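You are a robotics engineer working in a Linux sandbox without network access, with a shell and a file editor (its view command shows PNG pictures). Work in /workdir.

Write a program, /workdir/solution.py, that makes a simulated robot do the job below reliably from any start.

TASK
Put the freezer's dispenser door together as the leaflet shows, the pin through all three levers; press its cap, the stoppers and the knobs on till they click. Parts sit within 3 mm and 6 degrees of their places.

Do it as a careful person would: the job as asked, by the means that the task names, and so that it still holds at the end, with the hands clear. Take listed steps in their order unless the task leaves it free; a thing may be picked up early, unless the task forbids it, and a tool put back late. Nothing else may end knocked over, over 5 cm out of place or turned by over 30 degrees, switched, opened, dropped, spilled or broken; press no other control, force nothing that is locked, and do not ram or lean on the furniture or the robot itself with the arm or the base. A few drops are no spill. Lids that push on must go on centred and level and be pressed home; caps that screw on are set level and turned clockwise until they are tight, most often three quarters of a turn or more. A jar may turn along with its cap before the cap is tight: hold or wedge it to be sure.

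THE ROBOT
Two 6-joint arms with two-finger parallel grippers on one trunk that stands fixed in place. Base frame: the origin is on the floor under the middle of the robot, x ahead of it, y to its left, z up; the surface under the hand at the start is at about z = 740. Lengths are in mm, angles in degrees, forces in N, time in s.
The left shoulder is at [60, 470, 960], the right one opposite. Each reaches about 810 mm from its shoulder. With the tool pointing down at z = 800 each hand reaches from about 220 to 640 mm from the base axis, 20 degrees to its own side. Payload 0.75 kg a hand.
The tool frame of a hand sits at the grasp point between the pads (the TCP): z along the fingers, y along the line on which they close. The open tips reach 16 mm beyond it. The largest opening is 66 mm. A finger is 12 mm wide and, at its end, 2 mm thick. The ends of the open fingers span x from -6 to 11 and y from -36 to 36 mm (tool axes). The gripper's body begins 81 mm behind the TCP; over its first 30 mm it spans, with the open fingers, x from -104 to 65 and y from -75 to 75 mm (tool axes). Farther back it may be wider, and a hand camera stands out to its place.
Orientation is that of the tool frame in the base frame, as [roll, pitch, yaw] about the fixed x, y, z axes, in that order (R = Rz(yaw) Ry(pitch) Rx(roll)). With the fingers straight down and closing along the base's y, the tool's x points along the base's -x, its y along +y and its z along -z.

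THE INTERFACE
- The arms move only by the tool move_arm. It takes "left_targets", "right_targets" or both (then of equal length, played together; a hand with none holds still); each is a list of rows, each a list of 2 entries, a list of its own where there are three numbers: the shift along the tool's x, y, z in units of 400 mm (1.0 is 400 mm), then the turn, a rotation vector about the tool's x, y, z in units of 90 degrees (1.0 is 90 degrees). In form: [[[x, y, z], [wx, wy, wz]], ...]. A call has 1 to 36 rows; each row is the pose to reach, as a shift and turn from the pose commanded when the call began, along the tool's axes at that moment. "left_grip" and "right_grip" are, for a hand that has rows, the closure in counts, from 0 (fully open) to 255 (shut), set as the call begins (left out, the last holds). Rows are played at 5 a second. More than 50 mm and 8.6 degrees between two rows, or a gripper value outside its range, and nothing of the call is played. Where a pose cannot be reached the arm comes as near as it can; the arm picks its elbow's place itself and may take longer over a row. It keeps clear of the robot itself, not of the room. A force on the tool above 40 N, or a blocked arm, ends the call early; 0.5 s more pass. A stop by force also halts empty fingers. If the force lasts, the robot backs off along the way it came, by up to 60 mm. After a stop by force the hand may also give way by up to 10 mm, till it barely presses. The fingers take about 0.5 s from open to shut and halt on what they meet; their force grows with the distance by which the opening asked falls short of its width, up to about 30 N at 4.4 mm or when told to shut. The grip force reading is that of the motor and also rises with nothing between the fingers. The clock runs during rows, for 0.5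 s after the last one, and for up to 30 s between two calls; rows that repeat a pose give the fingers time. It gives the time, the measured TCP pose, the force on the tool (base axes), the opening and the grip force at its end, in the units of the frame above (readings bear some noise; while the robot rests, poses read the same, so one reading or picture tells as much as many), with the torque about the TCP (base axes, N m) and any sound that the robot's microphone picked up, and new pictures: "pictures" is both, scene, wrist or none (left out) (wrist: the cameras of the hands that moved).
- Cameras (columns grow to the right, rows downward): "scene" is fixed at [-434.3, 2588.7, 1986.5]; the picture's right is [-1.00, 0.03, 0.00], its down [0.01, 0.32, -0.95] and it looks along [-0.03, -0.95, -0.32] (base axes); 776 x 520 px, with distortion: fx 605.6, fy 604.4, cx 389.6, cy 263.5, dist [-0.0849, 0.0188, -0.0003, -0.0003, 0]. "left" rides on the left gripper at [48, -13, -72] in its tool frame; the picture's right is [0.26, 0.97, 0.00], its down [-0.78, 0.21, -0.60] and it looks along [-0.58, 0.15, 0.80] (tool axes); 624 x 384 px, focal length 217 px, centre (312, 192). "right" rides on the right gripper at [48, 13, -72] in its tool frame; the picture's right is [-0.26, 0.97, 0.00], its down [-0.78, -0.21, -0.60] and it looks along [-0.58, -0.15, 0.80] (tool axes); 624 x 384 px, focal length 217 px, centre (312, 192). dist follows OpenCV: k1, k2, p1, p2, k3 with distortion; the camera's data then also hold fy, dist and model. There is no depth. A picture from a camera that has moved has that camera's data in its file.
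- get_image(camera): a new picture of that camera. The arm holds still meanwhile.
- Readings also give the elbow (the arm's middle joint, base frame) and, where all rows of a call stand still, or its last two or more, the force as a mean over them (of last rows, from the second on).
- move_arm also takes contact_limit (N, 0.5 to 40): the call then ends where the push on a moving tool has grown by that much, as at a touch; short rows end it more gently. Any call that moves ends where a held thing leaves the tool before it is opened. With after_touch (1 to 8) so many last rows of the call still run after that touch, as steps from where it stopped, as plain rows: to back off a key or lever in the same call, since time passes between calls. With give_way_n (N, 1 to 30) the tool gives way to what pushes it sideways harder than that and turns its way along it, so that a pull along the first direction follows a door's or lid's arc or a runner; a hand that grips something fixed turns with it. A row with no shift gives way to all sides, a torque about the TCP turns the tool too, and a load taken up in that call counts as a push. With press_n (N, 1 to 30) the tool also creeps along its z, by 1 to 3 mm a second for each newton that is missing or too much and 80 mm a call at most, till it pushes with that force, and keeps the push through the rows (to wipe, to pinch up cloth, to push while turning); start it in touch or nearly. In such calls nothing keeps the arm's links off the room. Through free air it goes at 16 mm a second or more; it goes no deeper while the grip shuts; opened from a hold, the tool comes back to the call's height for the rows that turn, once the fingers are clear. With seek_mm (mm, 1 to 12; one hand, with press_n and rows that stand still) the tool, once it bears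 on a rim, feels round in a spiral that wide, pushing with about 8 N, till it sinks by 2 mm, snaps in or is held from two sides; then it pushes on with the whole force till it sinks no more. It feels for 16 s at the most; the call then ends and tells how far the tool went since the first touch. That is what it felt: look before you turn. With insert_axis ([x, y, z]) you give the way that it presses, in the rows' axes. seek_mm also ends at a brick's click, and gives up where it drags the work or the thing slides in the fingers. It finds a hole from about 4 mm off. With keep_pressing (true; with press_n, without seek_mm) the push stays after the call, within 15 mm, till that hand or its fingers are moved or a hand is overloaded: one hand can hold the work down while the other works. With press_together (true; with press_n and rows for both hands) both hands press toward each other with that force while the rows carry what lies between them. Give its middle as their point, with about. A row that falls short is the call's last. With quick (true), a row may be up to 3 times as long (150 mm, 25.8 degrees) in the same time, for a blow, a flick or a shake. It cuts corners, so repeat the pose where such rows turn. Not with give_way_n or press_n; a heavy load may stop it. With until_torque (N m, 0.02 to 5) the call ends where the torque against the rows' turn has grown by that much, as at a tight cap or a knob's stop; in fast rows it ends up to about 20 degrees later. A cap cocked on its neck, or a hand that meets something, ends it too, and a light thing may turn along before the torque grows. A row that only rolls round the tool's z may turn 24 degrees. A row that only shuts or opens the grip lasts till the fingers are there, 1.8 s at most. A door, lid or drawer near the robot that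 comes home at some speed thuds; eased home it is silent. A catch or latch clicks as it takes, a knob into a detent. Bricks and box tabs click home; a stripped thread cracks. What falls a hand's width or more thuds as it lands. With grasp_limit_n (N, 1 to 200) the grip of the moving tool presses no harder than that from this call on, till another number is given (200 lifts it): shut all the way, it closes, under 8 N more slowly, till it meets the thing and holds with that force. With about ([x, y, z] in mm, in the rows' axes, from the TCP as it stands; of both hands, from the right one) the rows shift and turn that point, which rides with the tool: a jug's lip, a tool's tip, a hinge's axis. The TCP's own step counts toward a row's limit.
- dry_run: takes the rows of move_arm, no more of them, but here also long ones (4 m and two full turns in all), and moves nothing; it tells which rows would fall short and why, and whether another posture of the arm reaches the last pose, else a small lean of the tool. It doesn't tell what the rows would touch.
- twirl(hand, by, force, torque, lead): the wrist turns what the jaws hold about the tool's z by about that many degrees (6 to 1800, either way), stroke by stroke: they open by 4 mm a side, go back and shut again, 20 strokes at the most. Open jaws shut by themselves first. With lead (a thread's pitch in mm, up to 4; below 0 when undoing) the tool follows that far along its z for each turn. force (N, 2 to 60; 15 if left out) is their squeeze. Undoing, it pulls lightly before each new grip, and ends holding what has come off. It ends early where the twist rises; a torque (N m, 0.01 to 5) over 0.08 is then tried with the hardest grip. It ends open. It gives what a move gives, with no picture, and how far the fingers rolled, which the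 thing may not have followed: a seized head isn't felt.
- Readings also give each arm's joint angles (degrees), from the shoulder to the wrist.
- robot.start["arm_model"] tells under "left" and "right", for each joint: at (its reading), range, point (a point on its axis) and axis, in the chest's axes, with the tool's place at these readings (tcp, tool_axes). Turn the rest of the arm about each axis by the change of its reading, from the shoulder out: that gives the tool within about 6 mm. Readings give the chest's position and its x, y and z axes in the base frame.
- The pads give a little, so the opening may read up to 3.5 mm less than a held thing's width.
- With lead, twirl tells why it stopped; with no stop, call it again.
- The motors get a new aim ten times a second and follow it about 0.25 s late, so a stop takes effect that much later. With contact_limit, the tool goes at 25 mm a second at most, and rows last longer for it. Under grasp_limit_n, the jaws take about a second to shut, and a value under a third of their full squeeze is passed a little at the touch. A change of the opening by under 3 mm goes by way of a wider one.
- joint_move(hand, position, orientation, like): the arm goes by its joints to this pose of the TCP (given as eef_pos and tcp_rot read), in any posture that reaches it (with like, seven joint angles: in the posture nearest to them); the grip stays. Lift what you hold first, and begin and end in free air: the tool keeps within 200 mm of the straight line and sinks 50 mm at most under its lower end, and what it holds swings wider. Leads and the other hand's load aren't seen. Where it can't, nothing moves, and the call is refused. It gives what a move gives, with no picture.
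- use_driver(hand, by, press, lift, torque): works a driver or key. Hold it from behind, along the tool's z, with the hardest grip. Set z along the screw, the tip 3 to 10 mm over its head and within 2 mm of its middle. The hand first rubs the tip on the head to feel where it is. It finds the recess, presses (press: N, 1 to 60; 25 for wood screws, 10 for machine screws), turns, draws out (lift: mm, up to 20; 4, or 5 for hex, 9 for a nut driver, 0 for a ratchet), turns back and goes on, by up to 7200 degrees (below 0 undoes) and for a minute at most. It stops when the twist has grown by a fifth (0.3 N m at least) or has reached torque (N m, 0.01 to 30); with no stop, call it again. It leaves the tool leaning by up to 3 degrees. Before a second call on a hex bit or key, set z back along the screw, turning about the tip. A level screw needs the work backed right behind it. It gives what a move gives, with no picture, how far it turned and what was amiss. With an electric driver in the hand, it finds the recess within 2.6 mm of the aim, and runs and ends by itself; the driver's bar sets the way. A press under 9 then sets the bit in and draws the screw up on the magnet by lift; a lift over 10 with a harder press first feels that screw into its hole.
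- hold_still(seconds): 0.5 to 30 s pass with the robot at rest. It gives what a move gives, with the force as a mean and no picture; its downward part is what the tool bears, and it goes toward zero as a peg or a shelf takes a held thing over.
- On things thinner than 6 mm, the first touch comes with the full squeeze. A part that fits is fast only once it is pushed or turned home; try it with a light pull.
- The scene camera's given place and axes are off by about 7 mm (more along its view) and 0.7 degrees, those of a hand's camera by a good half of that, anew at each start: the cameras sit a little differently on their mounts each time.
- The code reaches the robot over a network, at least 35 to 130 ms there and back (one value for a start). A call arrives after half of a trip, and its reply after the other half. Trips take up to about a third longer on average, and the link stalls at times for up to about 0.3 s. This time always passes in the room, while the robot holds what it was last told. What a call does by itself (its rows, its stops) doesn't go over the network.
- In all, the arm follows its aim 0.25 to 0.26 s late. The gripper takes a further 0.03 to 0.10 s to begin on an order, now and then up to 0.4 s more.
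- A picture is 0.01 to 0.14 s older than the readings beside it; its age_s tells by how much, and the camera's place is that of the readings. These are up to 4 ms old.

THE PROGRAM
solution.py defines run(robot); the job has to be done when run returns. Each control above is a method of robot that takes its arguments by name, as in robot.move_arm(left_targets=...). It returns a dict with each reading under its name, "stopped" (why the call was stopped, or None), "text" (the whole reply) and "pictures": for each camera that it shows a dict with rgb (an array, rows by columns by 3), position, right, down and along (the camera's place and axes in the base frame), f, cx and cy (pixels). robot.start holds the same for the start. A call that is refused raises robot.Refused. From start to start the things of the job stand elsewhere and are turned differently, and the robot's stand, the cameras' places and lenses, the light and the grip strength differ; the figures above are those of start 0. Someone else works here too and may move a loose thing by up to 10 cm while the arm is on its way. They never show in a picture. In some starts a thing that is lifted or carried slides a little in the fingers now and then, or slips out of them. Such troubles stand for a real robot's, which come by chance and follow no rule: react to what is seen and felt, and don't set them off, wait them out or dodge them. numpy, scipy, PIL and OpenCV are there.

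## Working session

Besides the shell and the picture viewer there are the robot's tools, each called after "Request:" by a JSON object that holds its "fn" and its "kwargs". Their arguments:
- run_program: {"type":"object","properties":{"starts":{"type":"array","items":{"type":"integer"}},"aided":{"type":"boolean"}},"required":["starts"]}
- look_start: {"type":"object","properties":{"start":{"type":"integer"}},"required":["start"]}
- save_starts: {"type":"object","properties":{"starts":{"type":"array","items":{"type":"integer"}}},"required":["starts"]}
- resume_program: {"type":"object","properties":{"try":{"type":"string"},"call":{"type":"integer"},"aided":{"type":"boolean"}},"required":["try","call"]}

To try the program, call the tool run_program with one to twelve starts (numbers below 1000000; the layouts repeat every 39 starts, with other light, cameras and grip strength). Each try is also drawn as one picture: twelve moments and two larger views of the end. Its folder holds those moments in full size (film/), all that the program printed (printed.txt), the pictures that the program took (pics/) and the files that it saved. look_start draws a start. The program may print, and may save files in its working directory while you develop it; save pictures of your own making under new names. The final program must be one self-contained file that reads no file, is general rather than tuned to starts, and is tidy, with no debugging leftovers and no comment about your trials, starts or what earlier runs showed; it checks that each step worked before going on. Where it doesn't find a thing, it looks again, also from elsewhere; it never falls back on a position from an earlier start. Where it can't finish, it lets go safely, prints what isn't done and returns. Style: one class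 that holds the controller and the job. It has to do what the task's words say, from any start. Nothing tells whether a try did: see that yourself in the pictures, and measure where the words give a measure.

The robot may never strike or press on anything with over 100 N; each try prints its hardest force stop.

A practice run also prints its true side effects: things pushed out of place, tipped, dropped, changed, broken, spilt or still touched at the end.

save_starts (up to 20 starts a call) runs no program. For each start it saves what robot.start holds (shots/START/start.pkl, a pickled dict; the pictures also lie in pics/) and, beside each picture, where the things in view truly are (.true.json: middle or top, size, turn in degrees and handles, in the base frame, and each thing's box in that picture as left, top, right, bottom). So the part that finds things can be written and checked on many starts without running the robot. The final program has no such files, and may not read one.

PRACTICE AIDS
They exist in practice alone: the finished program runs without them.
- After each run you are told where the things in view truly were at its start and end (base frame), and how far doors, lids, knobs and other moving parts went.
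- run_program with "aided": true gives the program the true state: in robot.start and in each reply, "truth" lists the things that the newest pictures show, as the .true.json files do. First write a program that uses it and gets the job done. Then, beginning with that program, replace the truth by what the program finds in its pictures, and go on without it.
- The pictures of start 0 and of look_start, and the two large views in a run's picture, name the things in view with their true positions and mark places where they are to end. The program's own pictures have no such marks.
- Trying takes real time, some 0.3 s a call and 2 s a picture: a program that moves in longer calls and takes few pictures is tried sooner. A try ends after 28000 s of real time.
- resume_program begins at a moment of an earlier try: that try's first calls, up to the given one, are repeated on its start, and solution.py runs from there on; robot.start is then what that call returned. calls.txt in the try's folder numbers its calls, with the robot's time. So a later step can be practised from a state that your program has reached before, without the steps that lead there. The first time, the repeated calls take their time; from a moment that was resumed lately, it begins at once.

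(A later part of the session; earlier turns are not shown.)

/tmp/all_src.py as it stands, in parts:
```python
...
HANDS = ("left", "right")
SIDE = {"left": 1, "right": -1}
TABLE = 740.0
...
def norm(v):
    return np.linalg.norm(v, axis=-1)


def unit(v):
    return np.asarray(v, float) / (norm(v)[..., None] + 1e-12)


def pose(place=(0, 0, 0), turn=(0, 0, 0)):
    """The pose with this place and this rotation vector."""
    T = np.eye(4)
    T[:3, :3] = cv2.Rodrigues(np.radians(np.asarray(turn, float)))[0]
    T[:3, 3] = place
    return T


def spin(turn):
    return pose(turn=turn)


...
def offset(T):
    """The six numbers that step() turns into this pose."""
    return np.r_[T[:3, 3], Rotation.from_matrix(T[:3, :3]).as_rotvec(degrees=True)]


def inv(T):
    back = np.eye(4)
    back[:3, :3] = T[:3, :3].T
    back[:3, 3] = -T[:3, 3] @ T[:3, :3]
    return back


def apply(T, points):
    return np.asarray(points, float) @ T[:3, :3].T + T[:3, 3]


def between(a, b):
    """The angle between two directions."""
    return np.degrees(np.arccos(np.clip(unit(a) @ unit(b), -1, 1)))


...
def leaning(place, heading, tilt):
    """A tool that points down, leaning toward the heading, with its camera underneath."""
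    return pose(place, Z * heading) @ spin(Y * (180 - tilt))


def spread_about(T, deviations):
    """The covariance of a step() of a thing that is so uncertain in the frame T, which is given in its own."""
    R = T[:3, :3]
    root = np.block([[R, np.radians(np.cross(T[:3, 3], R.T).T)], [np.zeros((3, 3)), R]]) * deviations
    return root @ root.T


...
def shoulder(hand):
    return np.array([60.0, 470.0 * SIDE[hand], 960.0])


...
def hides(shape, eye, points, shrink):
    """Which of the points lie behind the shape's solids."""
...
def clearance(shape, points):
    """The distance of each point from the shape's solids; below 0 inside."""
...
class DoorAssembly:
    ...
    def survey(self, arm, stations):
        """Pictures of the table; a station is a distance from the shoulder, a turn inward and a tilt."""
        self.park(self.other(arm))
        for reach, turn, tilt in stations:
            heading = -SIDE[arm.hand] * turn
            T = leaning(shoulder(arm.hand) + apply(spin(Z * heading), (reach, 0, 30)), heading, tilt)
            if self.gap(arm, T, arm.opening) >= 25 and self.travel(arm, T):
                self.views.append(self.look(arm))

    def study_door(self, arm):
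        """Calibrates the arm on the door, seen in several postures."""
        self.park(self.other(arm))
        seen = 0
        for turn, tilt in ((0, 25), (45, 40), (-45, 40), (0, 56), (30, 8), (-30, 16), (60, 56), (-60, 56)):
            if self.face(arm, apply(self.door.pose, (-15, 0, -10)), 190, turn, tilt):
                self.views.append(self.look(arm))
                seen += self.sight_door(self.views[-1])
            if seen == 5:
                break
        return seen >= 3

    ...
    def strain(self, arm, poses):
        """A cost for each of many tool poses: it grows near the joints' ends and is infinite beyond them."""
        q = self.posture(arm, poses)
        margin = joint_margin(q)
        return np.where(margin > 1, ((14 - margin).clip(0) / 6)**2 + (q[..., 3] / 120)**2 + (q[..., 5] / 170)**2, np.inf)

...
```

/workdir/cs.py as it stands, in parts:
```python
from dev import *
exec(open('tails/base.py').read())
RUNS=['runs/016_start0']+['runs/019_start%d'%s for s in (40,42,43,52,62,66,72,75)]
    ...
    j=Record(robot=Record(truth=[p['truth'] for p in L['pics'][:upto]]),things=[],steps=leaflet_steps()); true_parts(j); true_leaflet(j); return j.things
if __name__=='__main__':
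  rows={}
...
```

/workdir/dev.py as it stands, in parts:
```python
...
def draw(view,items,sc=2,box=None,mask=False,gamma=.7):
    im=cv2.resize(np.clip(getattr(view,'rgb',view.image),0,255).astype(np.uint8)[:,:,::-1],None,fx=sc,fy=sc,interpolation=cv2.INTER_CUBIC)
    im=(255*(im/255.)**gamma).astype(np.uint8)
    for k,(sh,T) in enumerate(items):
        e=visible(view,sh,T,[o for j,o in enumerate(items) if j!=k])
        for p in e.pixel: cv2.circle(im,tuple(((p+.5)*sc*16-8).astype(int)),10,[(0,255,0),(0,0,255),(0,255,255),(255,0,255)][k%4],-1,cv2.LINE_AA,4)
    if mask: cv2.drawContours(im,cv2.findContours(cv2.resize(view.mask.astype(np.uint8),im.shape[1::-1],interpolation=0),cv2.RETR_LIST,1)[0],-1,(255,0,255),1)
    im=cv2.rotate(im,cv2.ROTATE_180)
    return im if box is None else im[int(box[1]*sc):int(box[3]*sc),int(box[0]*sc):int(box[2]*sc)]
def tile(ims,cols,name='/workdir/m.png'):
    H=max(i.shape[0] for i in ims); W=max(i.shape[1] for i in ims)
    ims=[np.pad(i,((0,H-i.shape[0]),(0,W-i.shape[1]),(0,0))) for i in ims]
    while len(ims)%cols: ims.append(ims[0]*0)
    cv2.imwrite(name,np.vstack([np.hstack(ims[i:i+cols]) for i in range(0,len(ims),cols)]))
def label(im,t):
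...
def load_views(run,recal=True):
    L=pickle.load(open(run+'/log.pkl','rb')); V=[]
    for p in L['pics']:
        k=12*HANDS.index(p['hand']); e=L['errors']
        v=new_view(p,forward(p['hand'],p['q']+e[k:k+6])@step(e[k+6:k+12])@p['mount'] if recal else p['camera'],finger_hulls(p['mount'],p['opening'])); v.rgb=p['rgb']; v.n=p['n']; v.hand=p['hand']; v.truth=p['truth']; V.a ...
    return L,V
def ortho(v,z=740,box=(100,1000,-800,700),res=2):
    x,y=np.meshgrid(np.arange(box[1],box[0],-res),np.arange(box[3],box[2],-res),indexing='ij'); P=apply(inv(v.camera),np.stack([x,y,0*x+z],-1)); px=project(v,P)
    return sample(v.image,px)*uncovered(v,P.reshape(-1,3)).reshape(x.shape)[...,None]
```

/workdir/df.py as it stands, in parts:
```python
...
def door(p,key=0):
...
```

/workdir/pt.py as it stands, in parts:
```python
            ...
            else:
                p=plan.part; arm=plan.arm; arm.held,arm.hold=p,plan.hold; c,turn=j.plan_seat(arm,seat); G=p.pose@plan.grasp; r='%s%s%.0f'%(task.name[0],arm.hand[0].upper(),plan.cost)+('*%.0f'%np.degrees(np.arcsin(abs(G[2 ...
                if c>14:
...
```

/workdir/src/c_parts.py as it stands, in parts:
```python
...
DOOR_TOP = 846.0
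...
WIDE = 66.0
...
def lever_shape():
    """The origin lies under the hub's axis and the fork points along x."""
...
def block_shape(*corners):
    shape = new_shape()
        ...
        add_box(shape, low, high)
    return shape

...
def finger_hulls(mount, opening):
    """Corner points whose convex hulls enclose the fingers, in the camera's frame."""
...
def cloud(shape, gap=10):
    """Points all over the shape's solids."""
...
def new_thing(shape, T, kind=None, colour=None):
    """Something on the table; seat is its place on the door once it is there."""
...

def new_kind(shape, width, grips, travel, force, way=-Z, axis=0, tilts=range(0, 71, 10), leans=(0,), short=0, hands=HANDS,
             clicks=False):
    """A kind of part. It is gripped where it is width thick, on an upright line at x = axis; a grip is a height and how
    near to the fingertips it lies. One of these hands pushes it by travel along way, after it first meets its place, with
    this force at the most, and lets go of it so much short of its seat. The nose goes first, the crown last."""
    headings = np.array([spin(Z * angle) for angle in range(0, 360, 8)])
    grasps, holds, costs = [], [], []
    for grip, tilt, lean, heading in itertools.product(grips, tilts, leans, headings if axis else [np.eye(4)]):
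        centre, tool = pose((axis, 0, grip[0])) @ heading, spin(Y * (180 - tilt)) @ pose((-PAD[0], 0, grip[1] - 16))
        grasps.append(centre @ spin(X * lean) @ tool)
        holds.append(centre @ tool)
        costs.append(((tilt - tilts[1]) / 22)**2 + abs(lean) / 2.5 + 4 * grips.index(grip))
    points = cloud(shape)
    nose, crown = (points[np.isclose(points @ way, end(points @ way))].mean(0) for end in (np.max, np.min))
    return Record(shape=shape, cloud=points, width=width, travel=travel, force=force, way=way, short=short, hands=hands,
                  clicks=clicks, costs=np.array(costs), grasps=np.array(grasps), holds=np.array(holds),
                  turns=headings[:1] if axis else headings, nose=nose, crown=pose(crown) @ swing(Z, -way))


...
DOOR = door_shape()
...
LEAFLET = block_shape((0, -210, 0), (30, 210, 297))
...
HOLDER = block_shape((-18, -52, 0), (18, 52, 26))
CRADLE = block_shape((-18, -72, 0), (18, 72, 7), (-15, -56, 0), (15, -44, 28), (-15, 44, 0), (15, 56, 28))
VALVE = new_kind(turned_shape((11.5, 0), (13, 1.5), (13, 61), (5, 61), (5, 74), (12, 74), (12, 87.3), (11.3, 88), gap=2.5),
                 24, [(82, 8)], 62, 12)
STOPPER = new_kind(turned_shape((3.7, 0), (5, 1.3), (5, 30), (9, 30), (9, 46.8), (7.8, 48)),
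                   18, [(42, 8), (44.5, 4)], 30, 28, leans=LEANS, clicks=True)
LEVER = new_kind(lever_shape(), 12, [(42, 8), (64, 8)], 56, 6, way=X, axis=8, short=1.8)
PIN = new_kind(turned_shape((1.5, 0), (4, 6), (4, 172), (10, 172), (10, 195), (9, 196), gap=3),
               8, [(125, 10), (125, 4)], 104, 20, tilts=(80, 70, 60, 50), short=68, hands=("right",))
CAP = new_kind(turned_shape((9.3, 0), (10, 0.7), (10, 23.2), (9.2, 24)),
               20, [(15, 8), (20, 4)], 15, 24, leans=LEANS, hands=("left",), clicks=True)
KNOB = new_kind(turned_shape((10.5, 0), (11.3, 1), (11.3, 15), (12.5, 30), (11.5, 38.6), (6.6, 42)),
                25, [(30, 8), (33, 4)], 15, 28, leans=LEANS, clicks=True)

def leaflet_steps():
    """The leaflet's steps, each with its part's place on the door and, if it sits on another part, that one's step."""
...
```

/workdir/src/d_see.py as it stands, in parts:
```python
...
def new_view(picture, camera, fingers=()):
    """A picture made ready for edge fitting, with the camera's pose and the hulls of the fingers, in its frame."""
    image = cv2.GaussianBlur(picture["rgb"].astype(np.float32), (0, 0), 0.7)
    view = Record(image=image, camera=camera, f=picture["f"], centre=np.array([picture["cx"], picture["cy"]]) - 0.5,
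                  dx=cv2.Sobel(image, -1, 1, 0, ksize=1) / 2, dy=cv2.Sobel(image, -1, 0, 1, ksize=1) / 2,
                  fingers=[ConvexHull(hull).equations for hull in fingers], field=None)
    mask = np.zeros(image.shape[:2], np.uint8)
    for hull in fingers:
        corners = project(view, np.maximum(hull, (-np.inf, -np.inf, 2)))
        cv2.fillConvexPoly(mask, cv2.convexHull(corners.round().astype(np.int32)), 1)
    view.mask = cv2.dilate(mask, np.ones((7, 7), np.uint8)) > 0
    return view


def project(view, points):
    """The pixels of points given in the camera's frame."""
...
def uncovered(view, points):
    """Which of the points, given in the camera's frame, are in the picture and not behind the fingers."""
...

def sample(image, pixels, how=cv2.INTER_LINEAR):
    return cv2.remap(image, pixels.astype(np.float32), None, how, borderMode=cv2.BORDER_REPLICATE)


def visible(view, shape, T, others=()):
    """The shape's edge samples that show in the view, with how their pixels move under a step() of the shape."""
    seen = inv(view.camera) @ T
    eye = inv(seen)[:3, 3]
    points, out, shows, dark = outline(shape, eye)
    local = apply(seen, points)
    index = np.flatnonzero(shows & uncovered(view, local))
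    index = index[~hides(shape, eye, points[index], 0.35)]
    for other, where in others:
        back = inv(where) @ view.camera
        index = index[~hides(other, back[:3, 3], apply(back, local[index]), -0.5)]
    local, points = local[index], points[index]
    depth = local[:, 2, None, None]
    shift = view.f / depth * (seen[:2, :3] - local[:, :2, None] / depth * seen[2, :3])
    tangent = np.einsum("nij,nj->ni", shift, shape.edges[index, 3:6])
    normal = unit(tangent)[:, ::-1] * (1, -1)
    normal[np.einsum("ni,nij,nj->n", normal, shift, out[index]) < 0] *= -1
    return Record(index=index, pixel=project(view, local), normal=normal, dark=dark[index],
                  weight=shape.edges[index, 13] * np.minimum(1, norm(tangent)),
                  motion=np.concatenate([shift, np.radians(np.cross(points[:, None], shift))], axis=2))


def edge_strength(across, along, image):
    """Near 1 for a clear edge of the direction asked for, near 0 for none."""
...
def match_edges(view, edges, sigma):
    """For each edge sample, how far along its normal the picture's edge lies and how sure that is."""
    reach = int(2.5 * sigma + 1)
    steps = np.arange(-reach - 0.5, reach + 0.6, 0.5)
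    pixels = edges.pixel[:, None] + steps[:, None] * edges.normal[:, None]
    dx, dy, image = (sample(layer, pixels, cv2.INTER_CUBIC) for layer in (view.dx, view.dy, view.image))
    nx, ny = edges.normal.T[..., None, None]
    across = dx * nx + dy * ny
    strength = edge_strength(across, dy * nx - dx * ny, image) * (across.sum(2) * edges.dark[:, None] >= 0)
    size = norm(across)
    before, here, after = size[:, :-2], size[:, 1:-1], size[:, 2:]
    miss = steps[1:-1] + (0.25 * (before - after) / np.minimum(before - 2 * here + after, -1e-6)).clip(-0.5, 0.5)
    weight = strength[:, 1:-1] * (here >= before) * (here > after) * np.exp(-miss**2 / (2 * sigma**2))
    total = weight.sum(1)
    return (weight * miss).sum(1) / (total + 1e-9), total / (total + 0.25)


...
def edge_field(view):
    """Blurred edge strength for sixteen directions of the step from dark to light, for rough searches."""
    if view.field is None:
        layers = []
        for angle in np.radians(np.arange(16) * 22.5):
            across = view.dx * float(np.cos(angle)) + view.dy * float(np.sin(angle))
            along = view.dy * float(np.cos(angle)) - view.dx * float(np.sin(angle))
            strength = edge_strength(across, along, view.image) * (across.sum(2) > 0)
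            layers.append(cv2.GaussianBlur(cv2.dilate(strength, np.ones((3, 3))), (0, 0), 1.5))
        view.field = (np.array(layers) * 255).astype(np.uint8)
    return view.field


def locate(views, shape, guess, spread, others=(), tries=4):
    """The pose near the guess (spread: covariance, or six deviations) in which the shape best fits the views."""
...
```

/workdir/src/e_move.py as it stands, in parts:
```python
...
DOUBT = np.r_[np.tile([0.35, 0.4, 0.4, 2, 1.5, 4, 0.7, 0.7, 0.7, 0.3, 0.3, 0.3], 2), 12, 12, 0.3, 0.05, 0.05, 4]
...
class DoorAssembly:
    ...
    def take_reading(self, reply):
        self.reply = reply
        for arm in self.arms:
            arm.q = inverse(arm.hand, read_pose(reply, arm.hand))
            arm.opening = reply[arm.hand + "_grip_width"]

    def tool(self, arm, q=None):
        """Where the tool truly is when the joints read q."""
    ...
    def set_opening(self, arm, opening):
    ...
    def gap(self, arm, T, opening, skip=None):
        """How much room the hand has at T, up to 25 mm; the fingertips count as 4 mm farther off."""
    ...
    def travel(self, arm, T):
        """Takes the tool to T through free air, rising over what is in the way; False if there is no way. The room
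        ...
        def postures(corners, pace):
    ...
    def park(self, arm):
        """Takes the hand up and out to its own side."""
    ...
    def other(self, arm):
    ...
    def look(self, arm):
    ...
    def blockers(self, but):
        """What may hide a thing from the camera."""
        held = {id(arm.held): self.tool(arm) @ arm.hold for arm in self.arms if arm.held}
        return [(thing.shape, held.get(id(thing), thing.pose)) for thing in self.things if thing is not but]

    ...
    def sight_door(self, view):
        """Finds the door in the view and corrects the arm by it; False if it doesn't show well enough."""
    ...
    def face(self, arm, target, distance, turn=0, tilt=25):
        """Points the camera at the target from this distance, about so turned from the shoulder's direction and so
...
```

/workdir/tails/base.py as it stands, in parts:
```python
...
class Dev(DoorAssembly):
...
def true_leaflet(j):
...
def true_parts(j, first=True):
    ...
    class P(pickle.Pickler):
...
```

View /workdir/m.png

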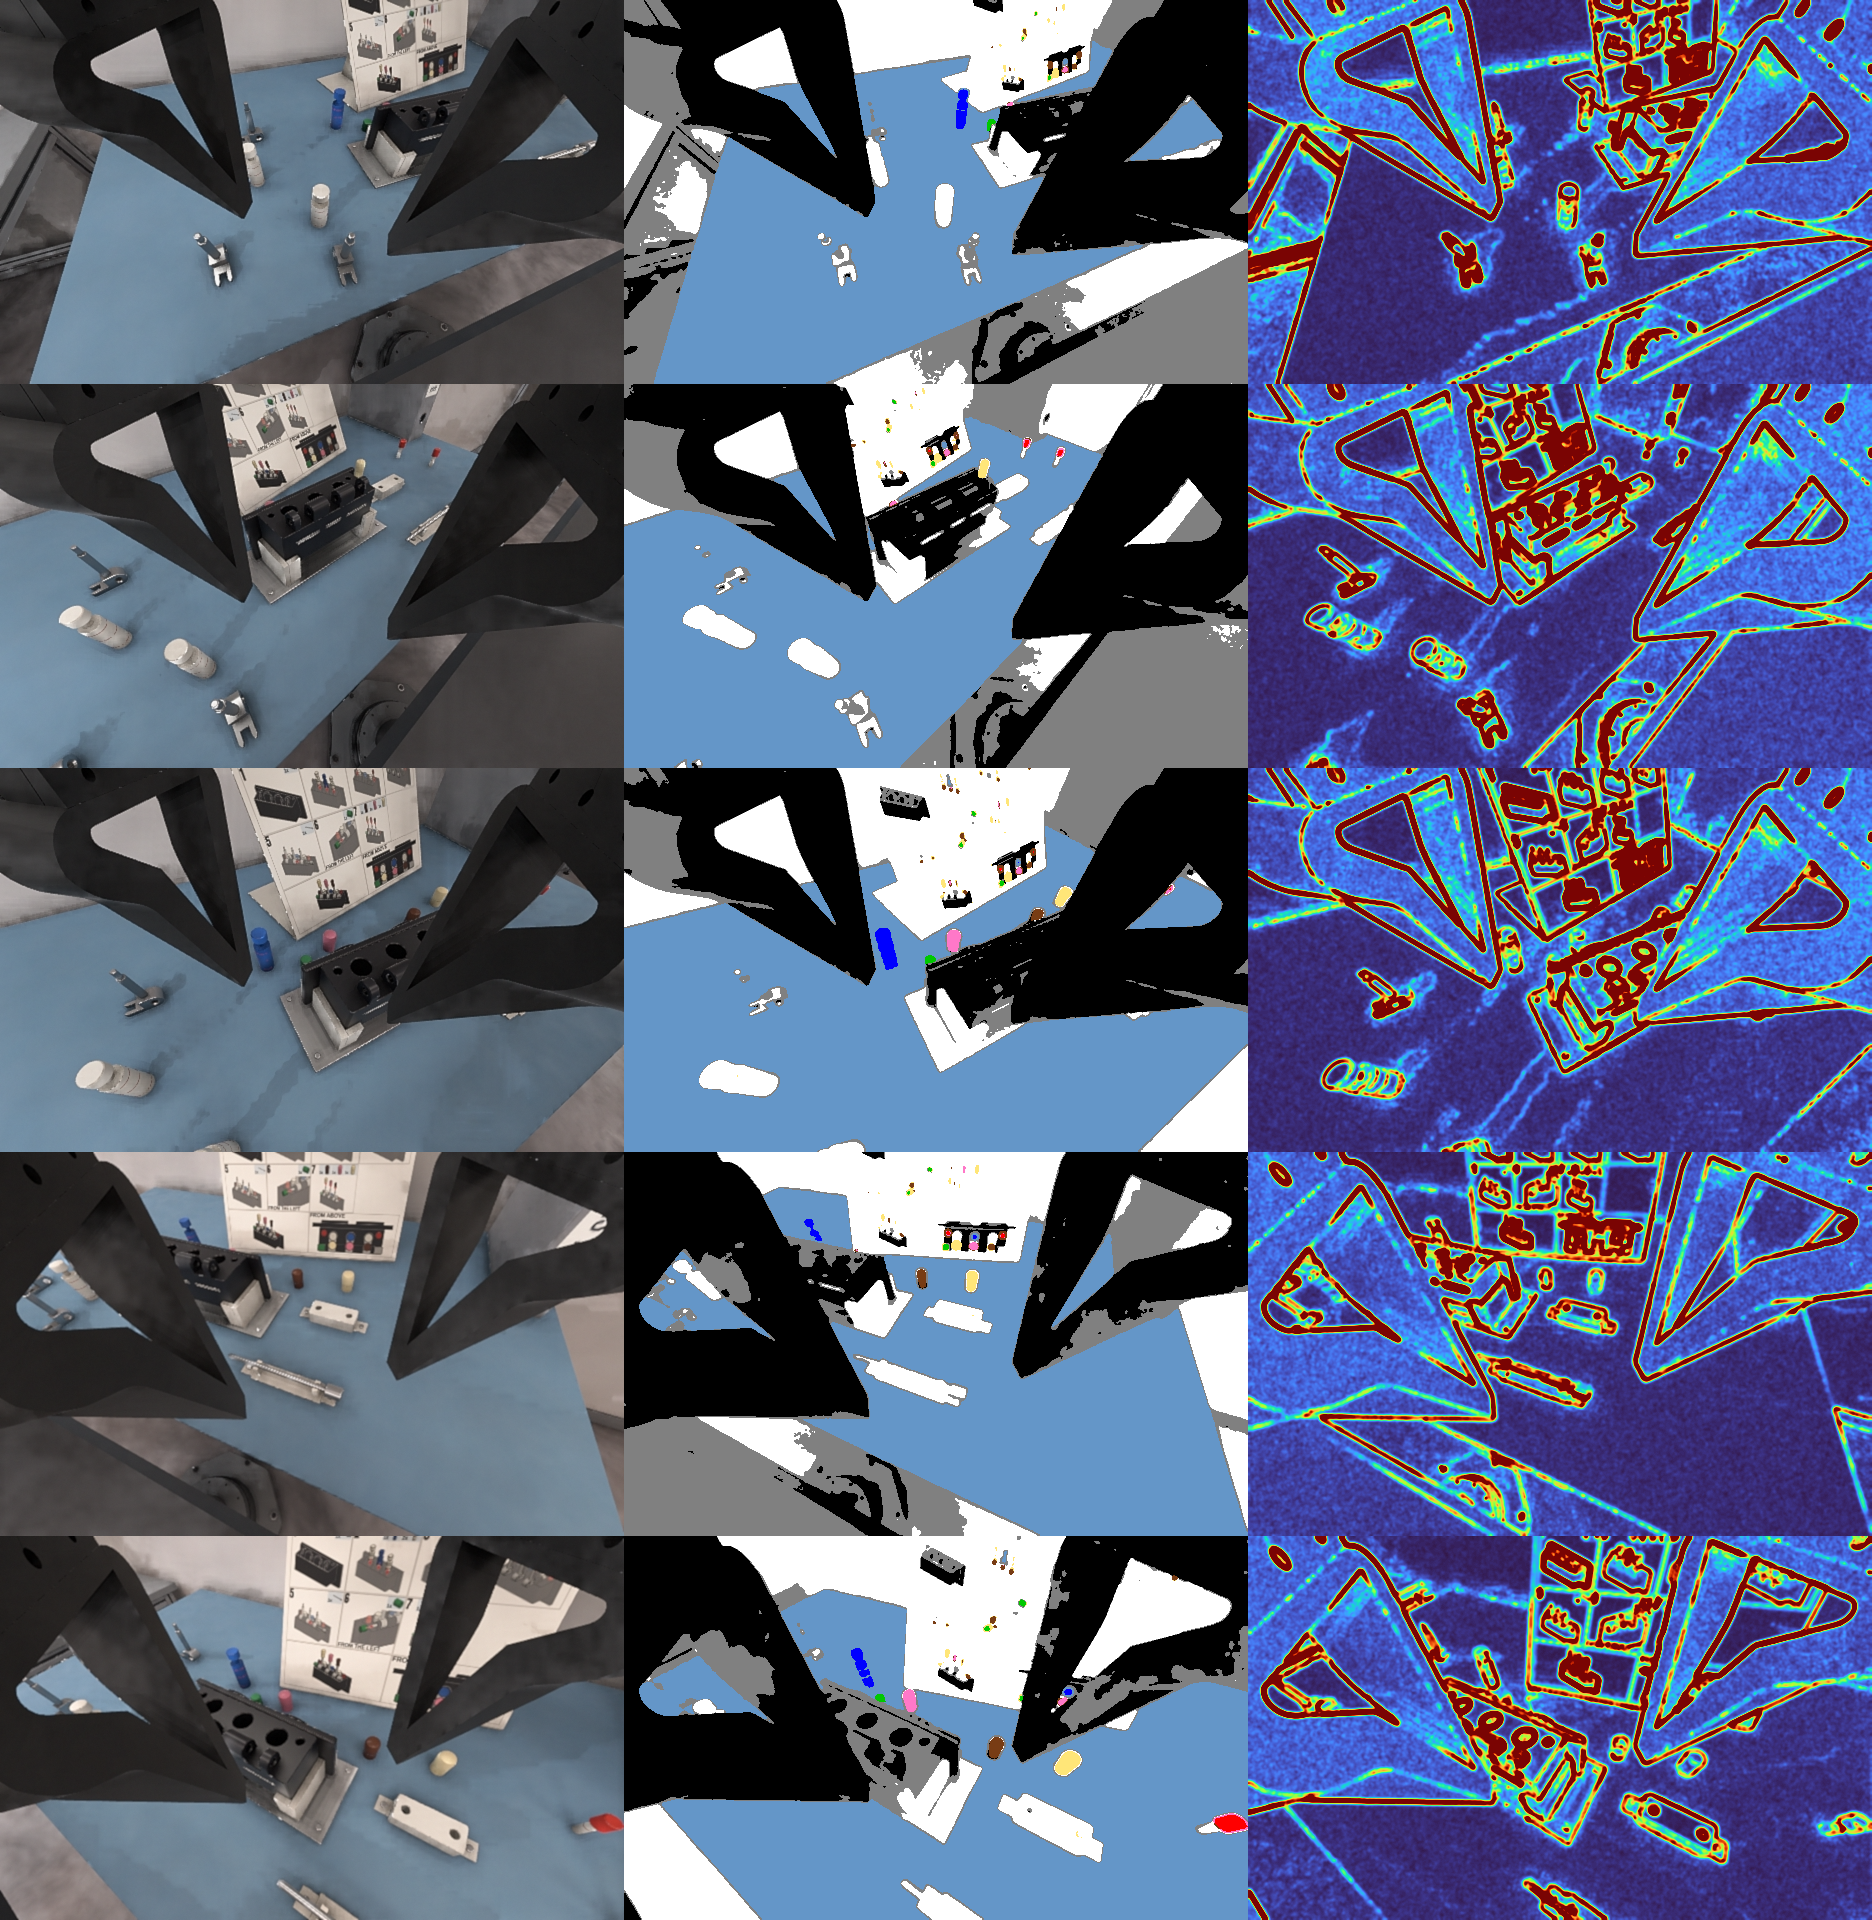

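```bash
cd /workdir && cp -r src src_bak1 && python - <<'EOF'
import re
def sub(f,a,b,n=1):
    s=open(f).read(); assert s.count(a)>=1,(f,a); assert n!=1 or s.count(a)==1,(f,a,s.count(a)); open(f,'w').write(s.replace(a,b))
# ---- views: less memory
sub('src/d_see.py','''    view = Record(image=image, camera=camera, f=picture["f"], centre=np.array([picture["cx"], picture["cy"]]) - 0.5,
                  dx=cv2.Sobel(image, -1, 1, 0, ksize=1) / 2, dy=cv2.Sobel(image, -1, 0, 1, ksize=1) / 2,
                  fingers=[ConvexHull(hull).equations for hull in fingers], field=None)''','''    view = Record(image=image, camera=camera, f=picture["f"], centre=np.array([picture["cx"], picture["cy"]]) - 0.5,
                  fingers=[ConvexHull(hull).equations for hull in fingers], field=None)''')
sub('src/d_see.py','''def sample(image, pixels, how=cv2.INTER_LINEAR):
    return cv2.remap(image, pixels.astype(np.float32), None, how, borderMode=cv2.BORDER_REPLICATE)
''','''def sample(view, pixels):
    return cv2.remap(view.image, pixels.astype(np.float32), None, cv2.INTER_CUBIC, borderMode=cv2.BORDER_REPLICATE)


def behind(things, eye, points):
    """Which of the points are hidden from the eye by one of the things."""
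    hidden, rays = np.zeros(len(points), bool), unit(points - eye)
    for thing in things:
        near = np.flatnonzero(norm(np.cross(rays, apply(thing.pose, thing.middle) - eye)) < norm(thing.half))
        if len(near):
            back = inv(thing.pose)
            hidden[near] |= hides(thing.shape, apply(back, eye), apply(back, points[near]), -0.5)
    return hidden
''')
sub('src/d_see.py','''    for other, where in others:
        back = inv(where) @ view.camera
        index = index[~hides(other, back[:3, 3], apply(back, local[index]), -0.5)]
''','''    index = index[~behind(others, view.camera[:3, 3], apply(T, points[index]))]
''')
sub('src/d_see.py','''    dx, dy, image = (sample(layer, pixels, cv2.INTER_CUBIC) for layer in (view.dx, view.dy, view.image))
    nx, ny = edges.normal.T[..., None, None]
    across = dx * nx + dy * ny
    strength = edge_strength(across, dy * nx - dx * ny, image) * (across.sum(2) * edges.dark[:, None] >= 0)
''','''    dx, dy = ((sample(view, pixels + way) - sample(view, pixels - way)) / 2 for way in np.eye(2))
    nx, ny = edges.normal.T[..., None, None]
    across = dx * nx + dy * ny
    strength = edge_strength(across, dy * nx - dx * ny, sample(view, pixels)) * (across.sum(2) * edges.dark[:, None] >= 0)
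''')
sub('src/d_see.py','''        layers = []
        for angle in np.radians(np.arange(16) * 22.5):
            across = view.dx * float(np.cos(angle)) + view.dy * float(np.sin(angle))
            along = view.dy * float(np.cos(angle)) - view.dx * float(np.sin(angle))
            strength = edge_strength(across, along, view.image) * (across.sum(2) > 0)
            layers.append(cv2.GaussianBlur(cv2.dilate(strength, np.ones((3, 3))), (0, 0), 1.5))
        view.field = (np.array(layers) * 255).astype(np.uint8)''','''        view.field = np.zeros((16, *view.mask.shape), np.uint8)
        dy, dx = np.gradient(view.image, axis=(0, 1))
        for k, angle in enumerate(np.radians(np.arange(8) * 22.5)):
            cos, sin = float(np.cos(angle)), float(np.sin(angle))
            across = dx * cos + dy * sin
            strength, rising = 255 * edge_strength(across, dy * cos - dx * sin, view.image), across.sum(2) > 0
            for layer, sided in ((k, rising), (k + 8, ~rising)):
                view.field[layer] = cv2.GaussianBlur(cv2.dilate(strength * sided, np.ones((3, 3))), (0, 0), 1.5)''')
sub('src/e_move.py','''        held = {id(arm.held): self.tool(arm) @ arm.hold for arm in self.arms if arm.held}
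        return [(thing.shape, held.get(id(thing), thing.pose)) for thing in self.things if thing is not but]''','''        for arm in self.arms:
            if arm.held:
                arm.held.pose = self.tool(arm) @ arm.hold
        return [thing for thing in self.things if thing is not but]''')
sub('dev.py',"e=visible(view,sh,T,[o for j,o in enumerate(items) if j!=k])","e=visible(view,sh,T,[new_thing(*o) for j,o in enumerate(items) if j!=k])")
sub('dev.py',"return sample(v.image,px)*","return sample(v,px)*")
EOF
cat >> src/d_see.py <<'EOF'


# ---------------------------------------------------------------- colours and the map of the table

TINTS = dict(table=(0, 0, 0), white=(0.2, -0.14, 0.3), steel=(0.15, -0.09, -0.3), black=(0.16, -0.1, -1.3),
             blue=(-0.3, 0.4, -0.45), green=(-0.38, -0.47, -0.35), red=(1.15, -0.22, -0.4), cream=(0.25, -0.31, 0.3),
             pink=(0.63, 0.03, 0), brown=(0.54, -0.28, -0.67))
AKIN = dict(white=dict(steel=0.5), steel=dict(white=0.8, black=0.8), black=dict(steel=0.5), red=dict(white=0.3))
CELL = 4
GRID = np.moveaxis(np.mgrid[100:1040:CELL, -880:880:CELL, TABLE + CELL:TABLE + 2 * CELL:CELL], 0, -1)[:, :, 0]


def tint(rgb):
    """Red over green, blue over green and brightness, as logarithms; TINTS gives them less those of the table."""
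    return np.log(rgb + 8) @ np.array([(1, 0, 1 / 3), (-1, -1, 1 / 3), (0, 1, 1 / 3)], np.float32)


def pixels_of(view, points, others=()):
    """Which of the points show in the view, and their rows and columns."""
    local = apply(inv(view.camera), points)
    index = np.flatnonzero(uncovered(view, local) & (norm(local) < 750))
    index = index[~behind(others, view.camera[:3, 3], points[index])]
    return index, tuple(project(view, local[index]).round().astype(int).T[::-1])


def label_views(views):
    """Names the colour of each pixel in one camera's views; the commonest one before the robot is the table's."""
    before = GRID[45:135:3, 120:-120:3].reshape(-1, 3)
    tints = np.vstack([tint(view.image[pixels_of(view, before)[1]]) for view in views])
    alike = norm(tints[::len(tints) // 200 + 1, None, :2] - tints[:, :2]) < 0.03
    table = np.median(tints[alike[alike.sum(1).argmax()]], 0)
    for view in views:
        tints = tint(view.image) - table
        view.labels = np.argmin([norm((tints - known) * (1, 1, 0.15)) for known in TINTS.values()], 0).astype(np.uint8)
        bare, light = (view.labels == 0).astype(np.float32), tints[..., 2]
        around = cv2.blur(light * bare, (41, 41)) / (cv2.blur(bare, (41, 41)) + 1e-6)
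        view.labels[(bare > 0) & (light < around - 0.2)] = list(TINTS).index("steel")


def votes(views, points, others=()):
    """For each point, the share of the views that show each colour there; near views count more."""
    flat = points.reshape(-1, 3)
    tally = np.zeros((len(flat), len(TINTS)), np.float32)
    for view in views:
        index, pixels = pixels_of(view, flat, others)
        tally[index, view.labels[pixels]] += np.minimum(1.5, 300 / norm(flat[index] - view.camera[:3, 3]))**2
    return (tally / (tally.sum(1, keepdims=True) + 0.1)).reshape(*points.shape[:-1], -1)


def liking(colour):
    """How much each colour of a pixel speaks for a thing of this colour being there."""
    return np.array([{"table": -1, colour: 1, **AKIN.get(colour, {})}.get(name, 0) for name in TINTS], np.float32)


def pattern(volume, cells, poses, points):
    """The mean of the volume's values over the points, for each of the poses shifted to each of the grid's cells."""
    volume = np.atleast_3d(volume)
    strides = np.array([volume.shape[1] * volume.shape[2], volume.shape[2], 1])
    shifts = [((apply(T, points) / CELL).round().astype(int) - (0, 0, 1)).clip((-999, -999, 0), (999, 999, strides[1] - 1))
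              for T in poses]
    return np.array([volume.take((cells @ strides[:2])[:, None] + shift @ strides, mode="clip").mean(1) for shift in shifts])


def patch(*corners):
    """Points all over level rectangles, each given by two corners."""
    return np.array([(x, y, 0) for low, high in zip(corners[::2], corners[1::2])
                     for x in range(low[0], high[0] + 1, 8) for y in range(low[1], high[1] + 1, 12)])


def on_table(cell, T):
    """The pose T, which is given from the table's top, shifted to a cell of the grid."""
    return pose((*GRID[tuple(cell)][:2], TABLE)) @ T


def disc(radius):
    return cv2.getStructuringElement(cv2.MORPH_ELLIPSE, (2 * (radius // CELL) + 1,) * 2)


def blobs(mask):
    """The cells of each connected part of the mask, the largest first."""
    count, labels = cv2.connectedComponents(mask.astype(np.uint8))
    return sorted((np.argwhere(labels == k) for k in range(1, count)), key=len, reverse=True)


def block_over(cells, height):
    """The smallest block that stands over these cells of the grid."""
    middle, size, angle = cv2.minAreaRect(GRID[tuple(cells.T)][:, :2].astype(np.float32))
    half = np.array(size) / 2 + CELL / 2
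    return new_thing(block_shape((*-half, 0), (*half, height)), pose((*middle, TABLE), Z * angle))


def covered(things, margin):
    """Which cells of the grid lie within the margin of the things."""
    points, mask = GRID.reshape(-1, 3), np.zeros(GRID.shape[:2], bool)
    for thing in things:
        local = apply(inv(thing.pose), points)
        near = np.flatnonzero((np.abs(local - thing.middle) - thing.half).max(1) < margin)
        mask.flat[near] |= clearance(thing.shape, local[near]) < margin
    return mask
EOF
python - <<'EOF'
def sub(f,a,b,n=1):
    s=open(f).read(); assert s.count(a)==1,(f,a,s.count(a)); open(f,'w').write(s.replace(a,b))
sub('/workdir/src/c_parts.py','''def new_kind(shape, width,''','''def filling(shape):
    """Some points spread through the inside of the shape."""
    corners = cloud(shape, 50)
    points = np.random.default_rng(0).uniform(corners.min(0), corners.max(0), (4000, 3))
    return points[clearance(shape, points) < -1.5][:60]


def resting(shape, *turns):
    """The poses, over the origin, in which a shape rests on a level top when it is turned in one of these ways."""
    points = cloud(shape)
    middle = (points.min(0) + points.max(0)) / 2
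    return [pose(-apply(T, middle) * (1, 1, 0) - Z * (apply(T, points)[:, 2].min() + 0.36)) @ T for T in map(spin, turns)]


def new_kind(shape, lying, width,''')
sub('/workdir/src/c_parts.py','''    """A kind of part. It is gripped where''','''    """A kind of part; lying lists the turns in which it can lie. It is gripped where''')
sub('/workdir/src/c_parts.py','''turns=headings[:1] if axis else headings, nose=nose,''','''rests=resting(shape, 0 * Z, *lying), turns=headings[:1] if axis else headings, nose=nose,''')
sub('/workdir/src/c_parts.py','''                 24, [(82, 8)]''','''                 [Y * 90], 24, [(82, 8)]''')
sub('/workdir/src/c_parts.py','''                   18, [(42, 8)''','''                   [Y * 82], 18, [(42, 8)''')
sub('/workdir/src/c_parts.py','''new_kind(lever_shape(), 12,''','''new_kind(lever_shape(), [X * 90, X * -90, Y * -101, Y * 111], 12,''')
sub('/workdir/src/c_parts.py','''               8, [(125, 10)''','''               [Y * 88], 8, [(125, 10)''')
sub('/workdir/src/c_parts.py','''               20, [(15, 8)''','''               [Y * 90], 20, [(15, 8)''')
sub('/workdir/src/c_parts.py','''                25, [(30, 8)''','''                [Y * 87.6], 25, [(30, 8)''')
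EOF
cat > src/f_find.py <<'EOF'

    # ------------------------------------------------------------ finding things

    def survey(self, stations):
        """Pictures of the table; a station is a distance from the shoulder, a turn inward and a tilt."""
        for arm in self.arms:
            self.park(self.other(arm))
            self.set_opening(arm, WIDE)
            for reach, turn, tilt in stations:
                heading = -SIDE[arm.hand] * turn
                for rise in (30, 70, 110):
                    T = leaning(shoulder(arm.hand) + apply(spin(Z * heading), (reach, 0, rise)), heading, tilt)
                    if self.strain(arm, T) < np.inf and self.gap(arm, T, WIDE) >= 25 and self.travel(arm, T):
                        self.views.append(self.look(arm))
                        break

    def develop(self):
        """Brings the views' camera poses up to date and names their colours."""
        for arm in self.arms:
            arm.slack = np.eye(4)
            views = [view for view in self.views if view.arm is arm]
            for view in views:
                view.camera = self.tool(arm, view.q) @ arm.mount
            label_views(views)

    def find_door(self):
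        """Finds the black door with bare table round it, and calibrates both arms roughly on it."""
        self.develop()
        black, bare = votes(self.views, GRID + Z * 70) @ liking("black"), votes(self.views, GRID)[..., 0]
        cells, yaws = 2 * np.argwhere(black[::2, ::2] > 0.4), [spin(Z * yaw) for yaw in range(-45, 46, 5)]
        around = patch((-100, -160), (-76, 160), (72, -160), (96, 160), (-76, -186), (72, -162), (-76, 162), (72, 186))
        scores = pattern(black, cells, yaws, patch((-44, -96), (32, 96))) + pattern(bare, cells, yaws, around)
        if scores.max(initial=0) < 1:
            return False
        yaw, cell = np.unravel_index(scores.argmax(), scores.shape)
        self.door_guess = on_table(cells[cell], pose(Z * (DOOR_TOP - TABLE)) @ yaws[yaw])
        self.door, self.sightings = new_thing(DOOR, self.door_guess), []
        self.things, self.errors, self.covariance = [self.door], np.zeros(len(DOUBT)), np.diag(DOUBT**2)
        for view in sorted(self.views, key=lambda view: -visible(view, DOOR, self.door.pose).weight.sum()):
            self.sight_door(view)
        return len(self.sightings) >= 2

    def find_furniture(self):
        """Finds the table's top, the leaflet and whatever else stands tall; gives the cells where smaller things are."""
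        self.develop()
        self.things = [thing for thing in self.things if thing is self.door or thing.seat is not None]
        shares = votes(self.views, GRID, self.things)
        bare, white = shares[..., 0], shares @ liking("white")
        top = covered([block_over(blobs(cv2.morphologyEx(np.uint8(bare > 0.5), cv2.MORPH_OPEN, disc(8)))[0], 99)], -8)
        cells, yaws = np.argwhere(top & (white > 0.3) & (cv2.dilate(bare, disc(8)) > 0.5)), [spin(Z * yaw) for yaw in range(-45, 46)]
        before = patch((-22, -210), (-6, 210), (-6, -238), (18, -214), (-6, 214), (18, 238))
        scores = pattern(white, cells, yaws, patch((2, -204), (18, 204))) + pattern(bare, cells, yaws, before)
        if scores.max(initial=0) > 1.1:
            yaw, cell = np.unravel_index(scores.argmax(), scores.shape)
            self.things.append(new_thing(LEAFLET, on_table(cells[cell], yaws[yaw] @ spin(Y * 27))))
            shares = votes(self.views, GRID, self.things)
        self.note('leaflet', scores.max(initial=0))
        taken = top & (shares[..., 1:].sum(2) > 3 * shares[..., 0] + 0.1) & ~covered(self.things, 4)
        tall = [block_over(cells, 330) for cells in blobs(cv2.morphologyEx(np.uint8(taken), cv2.MORPH_OPEN, disc(32)))]
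        self.things += tall
        self.spots = GRID[::6, ::6][cv2.erode(np.uint8(top), disc(44))[::6, ::6] & (cv2.erode(shares[..., 0], disc(16)) > 0.3)[::6, ::6] > 0] - Z * CELL
        self.dbg = bare, taken, top
        return taken & ~covered(tall, 4)

    def find_things(self):
        """Makes the list of things anew from the views: the known shapes one by one where the votes of the views
        and their edges show them, and a plain block for anything else."""
        taken = self.find_furniture()
        columns = np.argwhere(cv2.dilate(np.uint8(taken), disc(12)))
        shares = votes(self.views, GRID[tuple(columns.T)][:, None] + np.arange(23)[:, None] * Z * CELL, self.things)
        points = GRID[tuple(columns.T)][:, None] + np.arange(23)[:, None] * Z * CELL
        wanted = [(shape, resting(shape, 0 * Z), None, "white") for shape in (HOLDER, CRADLE)]
        wanted += [(task.kind.shape, task.kind.rests, task.kind, task.colour) for task in self.steps if not task.part]
        for shape, rests, kind, colour in wanted:
            volume = np.full((*taken.shape, 23), -1, np.float32)
            volume[tuple(columns.T)] = shares @ liking(colour)
            if kind is PIN:
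                rests = rests + [pose(Z * 22) @ spin(Y * 90) @ pose(-Z * 98)]
            poses = np.array([spin(Z * yaw) @ rest for rest in rests
                              for yaw in range(0, 1 if kind and len(kind.turns) > 1 and rest[2, 2] > 0.9 else 360, 10)])
            cells = np.argwhere(cv2.dilate(np.uint8(taken), disc(4)))
            thing = self.best_match(shape, poses, cells, pattern(volume, cells, poses, filling(shape)))
            if thing:
                thing.kind, thing.colour = kind, colour
                self.things.append(thing)
                shares[(clearance(shape, apply(inv(thing.pose), points.reshape(-1, 3))) < 2).reshape(points.shape[:2])] = np.eye(len(TINTS))[0]
        self.dbg += (taken & ~covered(self.things, 10),)

    def best_match(self, shape, poses, cells, scores):
        """Of the poses with the best scores, the one whose edges show best; None if none of them shows."""
        best, fits = scores.max(initial=0), []
        while len(fits) < 6 and scores.max(initial=0) > max(0.15, best - 0.3):
            k, cell = np.unravel_index(scores.argmax(), scores.shape)
            guess = on_table(cells[cell], poses[k])
            views = sorted(self.views, key=lambda view: -visible(view, shape, guess, self.things).weight.sum() / norm(view.camera[:3, 3] - guess[:3, 3]))[:5]
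            spread = spread_about(inv(poses[k]), (3, 3, 0.7, 0.3, 0.3, 6))
            fit = locate(views, shape, guess, spread, self.things, 1)
            self.note('   cand', guess[:3, 3], k, scores[k, cell], fit.score, fit.seen, fit.surprise)
            fits.append((fit.score - 0.004 * fit.surprise + 0.3 * scores[k, cell], fit.pose))
            similar = np.einsum("nij,ij->n", poses[:, :3, :3], poses[k, :3, :3]) > 2.4
            scores[np.ix_(similar, norm(cells - cells[cell]) * CELL < 22)] = -1
        merit, T = max(fits, key=lambda fit: fit[0], default=(0, None))
        return new_thing(shape, T) if merit > 0.36 else None

    def study_door(self, arm):
        """Calibrates the arm on the door, seen in several postures."""
        self.park(self.other(arm))
        seen = 0
        for turn, tilt in ((0, 25), (45, 40), (-45, 40), (0, 56), (30, 8), (-30, 16), (60, 56), (-60, 56)):
            if self.face(arm, apply(self.door.pose, (-15, 0, -10)), 190, turn, tilt):
                self.views.append(self.look(arm))
                seen += self.sight_door(self.views[-1])
            if seen == 5:
                break
        return seen >= 3
EOF
cat > ft.py <<'EOF'
# offline finder test on picture logs
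from dev import *
exec(open('tails/base.py').read())
import os
class Off(DoorAssembly):
    def __init__(s,L):
        s.things,s.sightings,s.views=[],[],[]; s.steps=leaflet_steps(); s.door=None; s.errors,s.covariance=np.zeros(len(DOUBT)),np.diag(DOUBT**2); s.notes=[]
        s.left,s.right=s.arms=[Record(hand=h,mount=[p['mount'] for p in L['pics'] if p['hand']==h][0],slack=np.eye(4),offsets=slice(12*k,12*k+6),tweak=slice(12*k+6,12*k+12),held=None) for k,h in enumerate(HANDS)]
    def note(s,*a): s.notes.append(' '.join(str(round(float(x),2)) if isinstance(x,(float,np.floating)) else str(x) for x in a))
    def add(s,p):
        arm=s.arms[HANDS.index(p['hand'])]; v=new_view(p,s.tool(arm,p['q'])@arm.mount,finger_hulls(arm.mount,p['opening'])); v.arm,v.q,v.rgb=arm,p['q'],p['rgb']; s.views.append(v); return v
NAMES={id(HOLDER):'holder',id(CRADLE):'cradle',id(LEAFLET):'leaflet',id(DOOR):'door',id(VALVE.shape):'valve',id(STOPPER.shape):'stopper',id(LEVER.shape):'lever',id(PIN.shape):'pin',id(CAP.shape):'cap',id(KNOB.shape):'knob'}
def plan_view(j):
    bare,taken,top=j.dbg[:3]; im=np.dstack([bare*255]*3).astype(np.uint8); im[taken]=(0,0,160); im[~top]//=2
    if len(j.dbg)>3: im[j.dbg[3]]=(255,0,255)
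    im=cv2.resize(im,None,fx=2,fy=2,interpolation=0); px=lambda P:((P[:,:2]-GRID[0,0,:2])/CELL*2+1)[:,::-1].round().astype(np.int32)
    for t in j.things: cv2.polylines(im,[cv2.convexHull(px(apply(t.pose,cloud(t.shape,50))))],True,(0,200,0),1)
    for p in px(j.spots): cv2.circle(im,tuple(p),1,(255,100,0),-1)
    return im[::-1,::-1].copy()
def compare(j,TH):
    out=[]; used=set()
    for t in TH:
        c=[f for f in j.things if f.shape is t.shape and (t.kind is KNOB or f.colour==t.colour or not t.kind)]
        f=min(c,key=lambda f:norm(apply(f.pose,f.middle)-apply(t.pose,t.middle)),default=None); nm=NAMES[id(t.shape)]
        if f is None: out.append('MISS '+nm); continue
        used.add(f.number); d=norm(apply(f.pose,f.middle)-apply(t.pose,t.middle)); ax=0 if t.kind is LEVER or not t.kind else 2; a=between(f.pose[:3,ax],t.pose[:3,ax]); a=min(a,180-a) if not t.kind else a
        out.append('%s%s%.0f'%('BAD ' if d>8 or a>10 else '',nm[:2],d)+('/%.0f'%a if a>2 else ''))
    out+=['EXTRA %s %s %s'%(NAMES.get(id(f.shape),'block'),f.pose[:2,3].round(),(f.half*2).round()) for f in j.things[1:] if f.number not in used and f.seat is None]
    return ' '.join(out)
if __name__=='__main__':
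  ims=[]
  for run in sys.argv[1:]:
    L=pickle.load(open(glob.glob('runs/*'+run)[0]+'/log.pkl','rb')); L['pics']=L['pics'][:24]; j=Off(L); t0=time.time()
    for p in L['pics'][:14]: j.add(p)
    ok=j.find_door(); t1=time.time(); print(run,'door',ok,len(j.sightings),'guess',offset(inv(L['door'])@j.door_guess).round(),'fit',offset(inv(L['door'])@j.door.pose).round(1),'errors',np.abs(j.errors-L['errors'])[:24].max().round(1))
    for p in L['pics'][14:24]: j.sight_door(j.add(p))
    t2=time.time(); j.find_things(); T=Record(robot=Record(truth=[p['truth'] for p in L['pics']]),things=[],steps=leaflet_steps()); true_parts(T); true_leaflet(T)
    print('  ',compare(j,T.things),'| %.0f %.0f %.0f s'%(t1-t0,t2-t1,time.time()-t2),flush=True); ims.append(label(plan_view(j),run))
    if os.environ.get('DBG'): print('\n'.join(j.notes))
  tile(ims,min(2,len(ims)))
EOF
DBG=1 OMP_NUM_THREADS=1 python ft.py 019_start40
```

```text
019_start40 door True 9 guess [ 9. -1.  0.  0. -0. -0.] fit [ 0.3  0.   0.1  0.   0.  -0. ] errors 0.5Traceback (most recent call last):
  File "/workdir/ft.py", line 37, in <module>
    t2=time.time(); j.find_things(); T=Record(robot=Record(truth=[p['truth'] for p in L['pics']]),things=[],steps=leaflet_steps()); true_parts(T); true_leaflet(T)
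                    ~~~~~~~~~~~~~^^
  File "/tmp/all_src.py", line 1093, in find_things
    shares = votes(self.views, GRID[tuple(columns.T)][:, None] + np.arange(23)[:, None] * Z * CELL, self.things)
  File "/tmp/all_src.py", line 697, in votes
    return (tally / (tally.sum(1, keepdims=True) + 0.1)).reshape(*points.shape[:-1], -1)
           ~~~~~~~~~~~~~~~~~~~~~~~~~~~~~~~~~~~~~~~~~~~~~~~~~~~~~^^^^^^^^^^^^^^^^^^^^^^^^
ValueError: cannot reshape array of size 0 into shape (0,23,newaxis)
```

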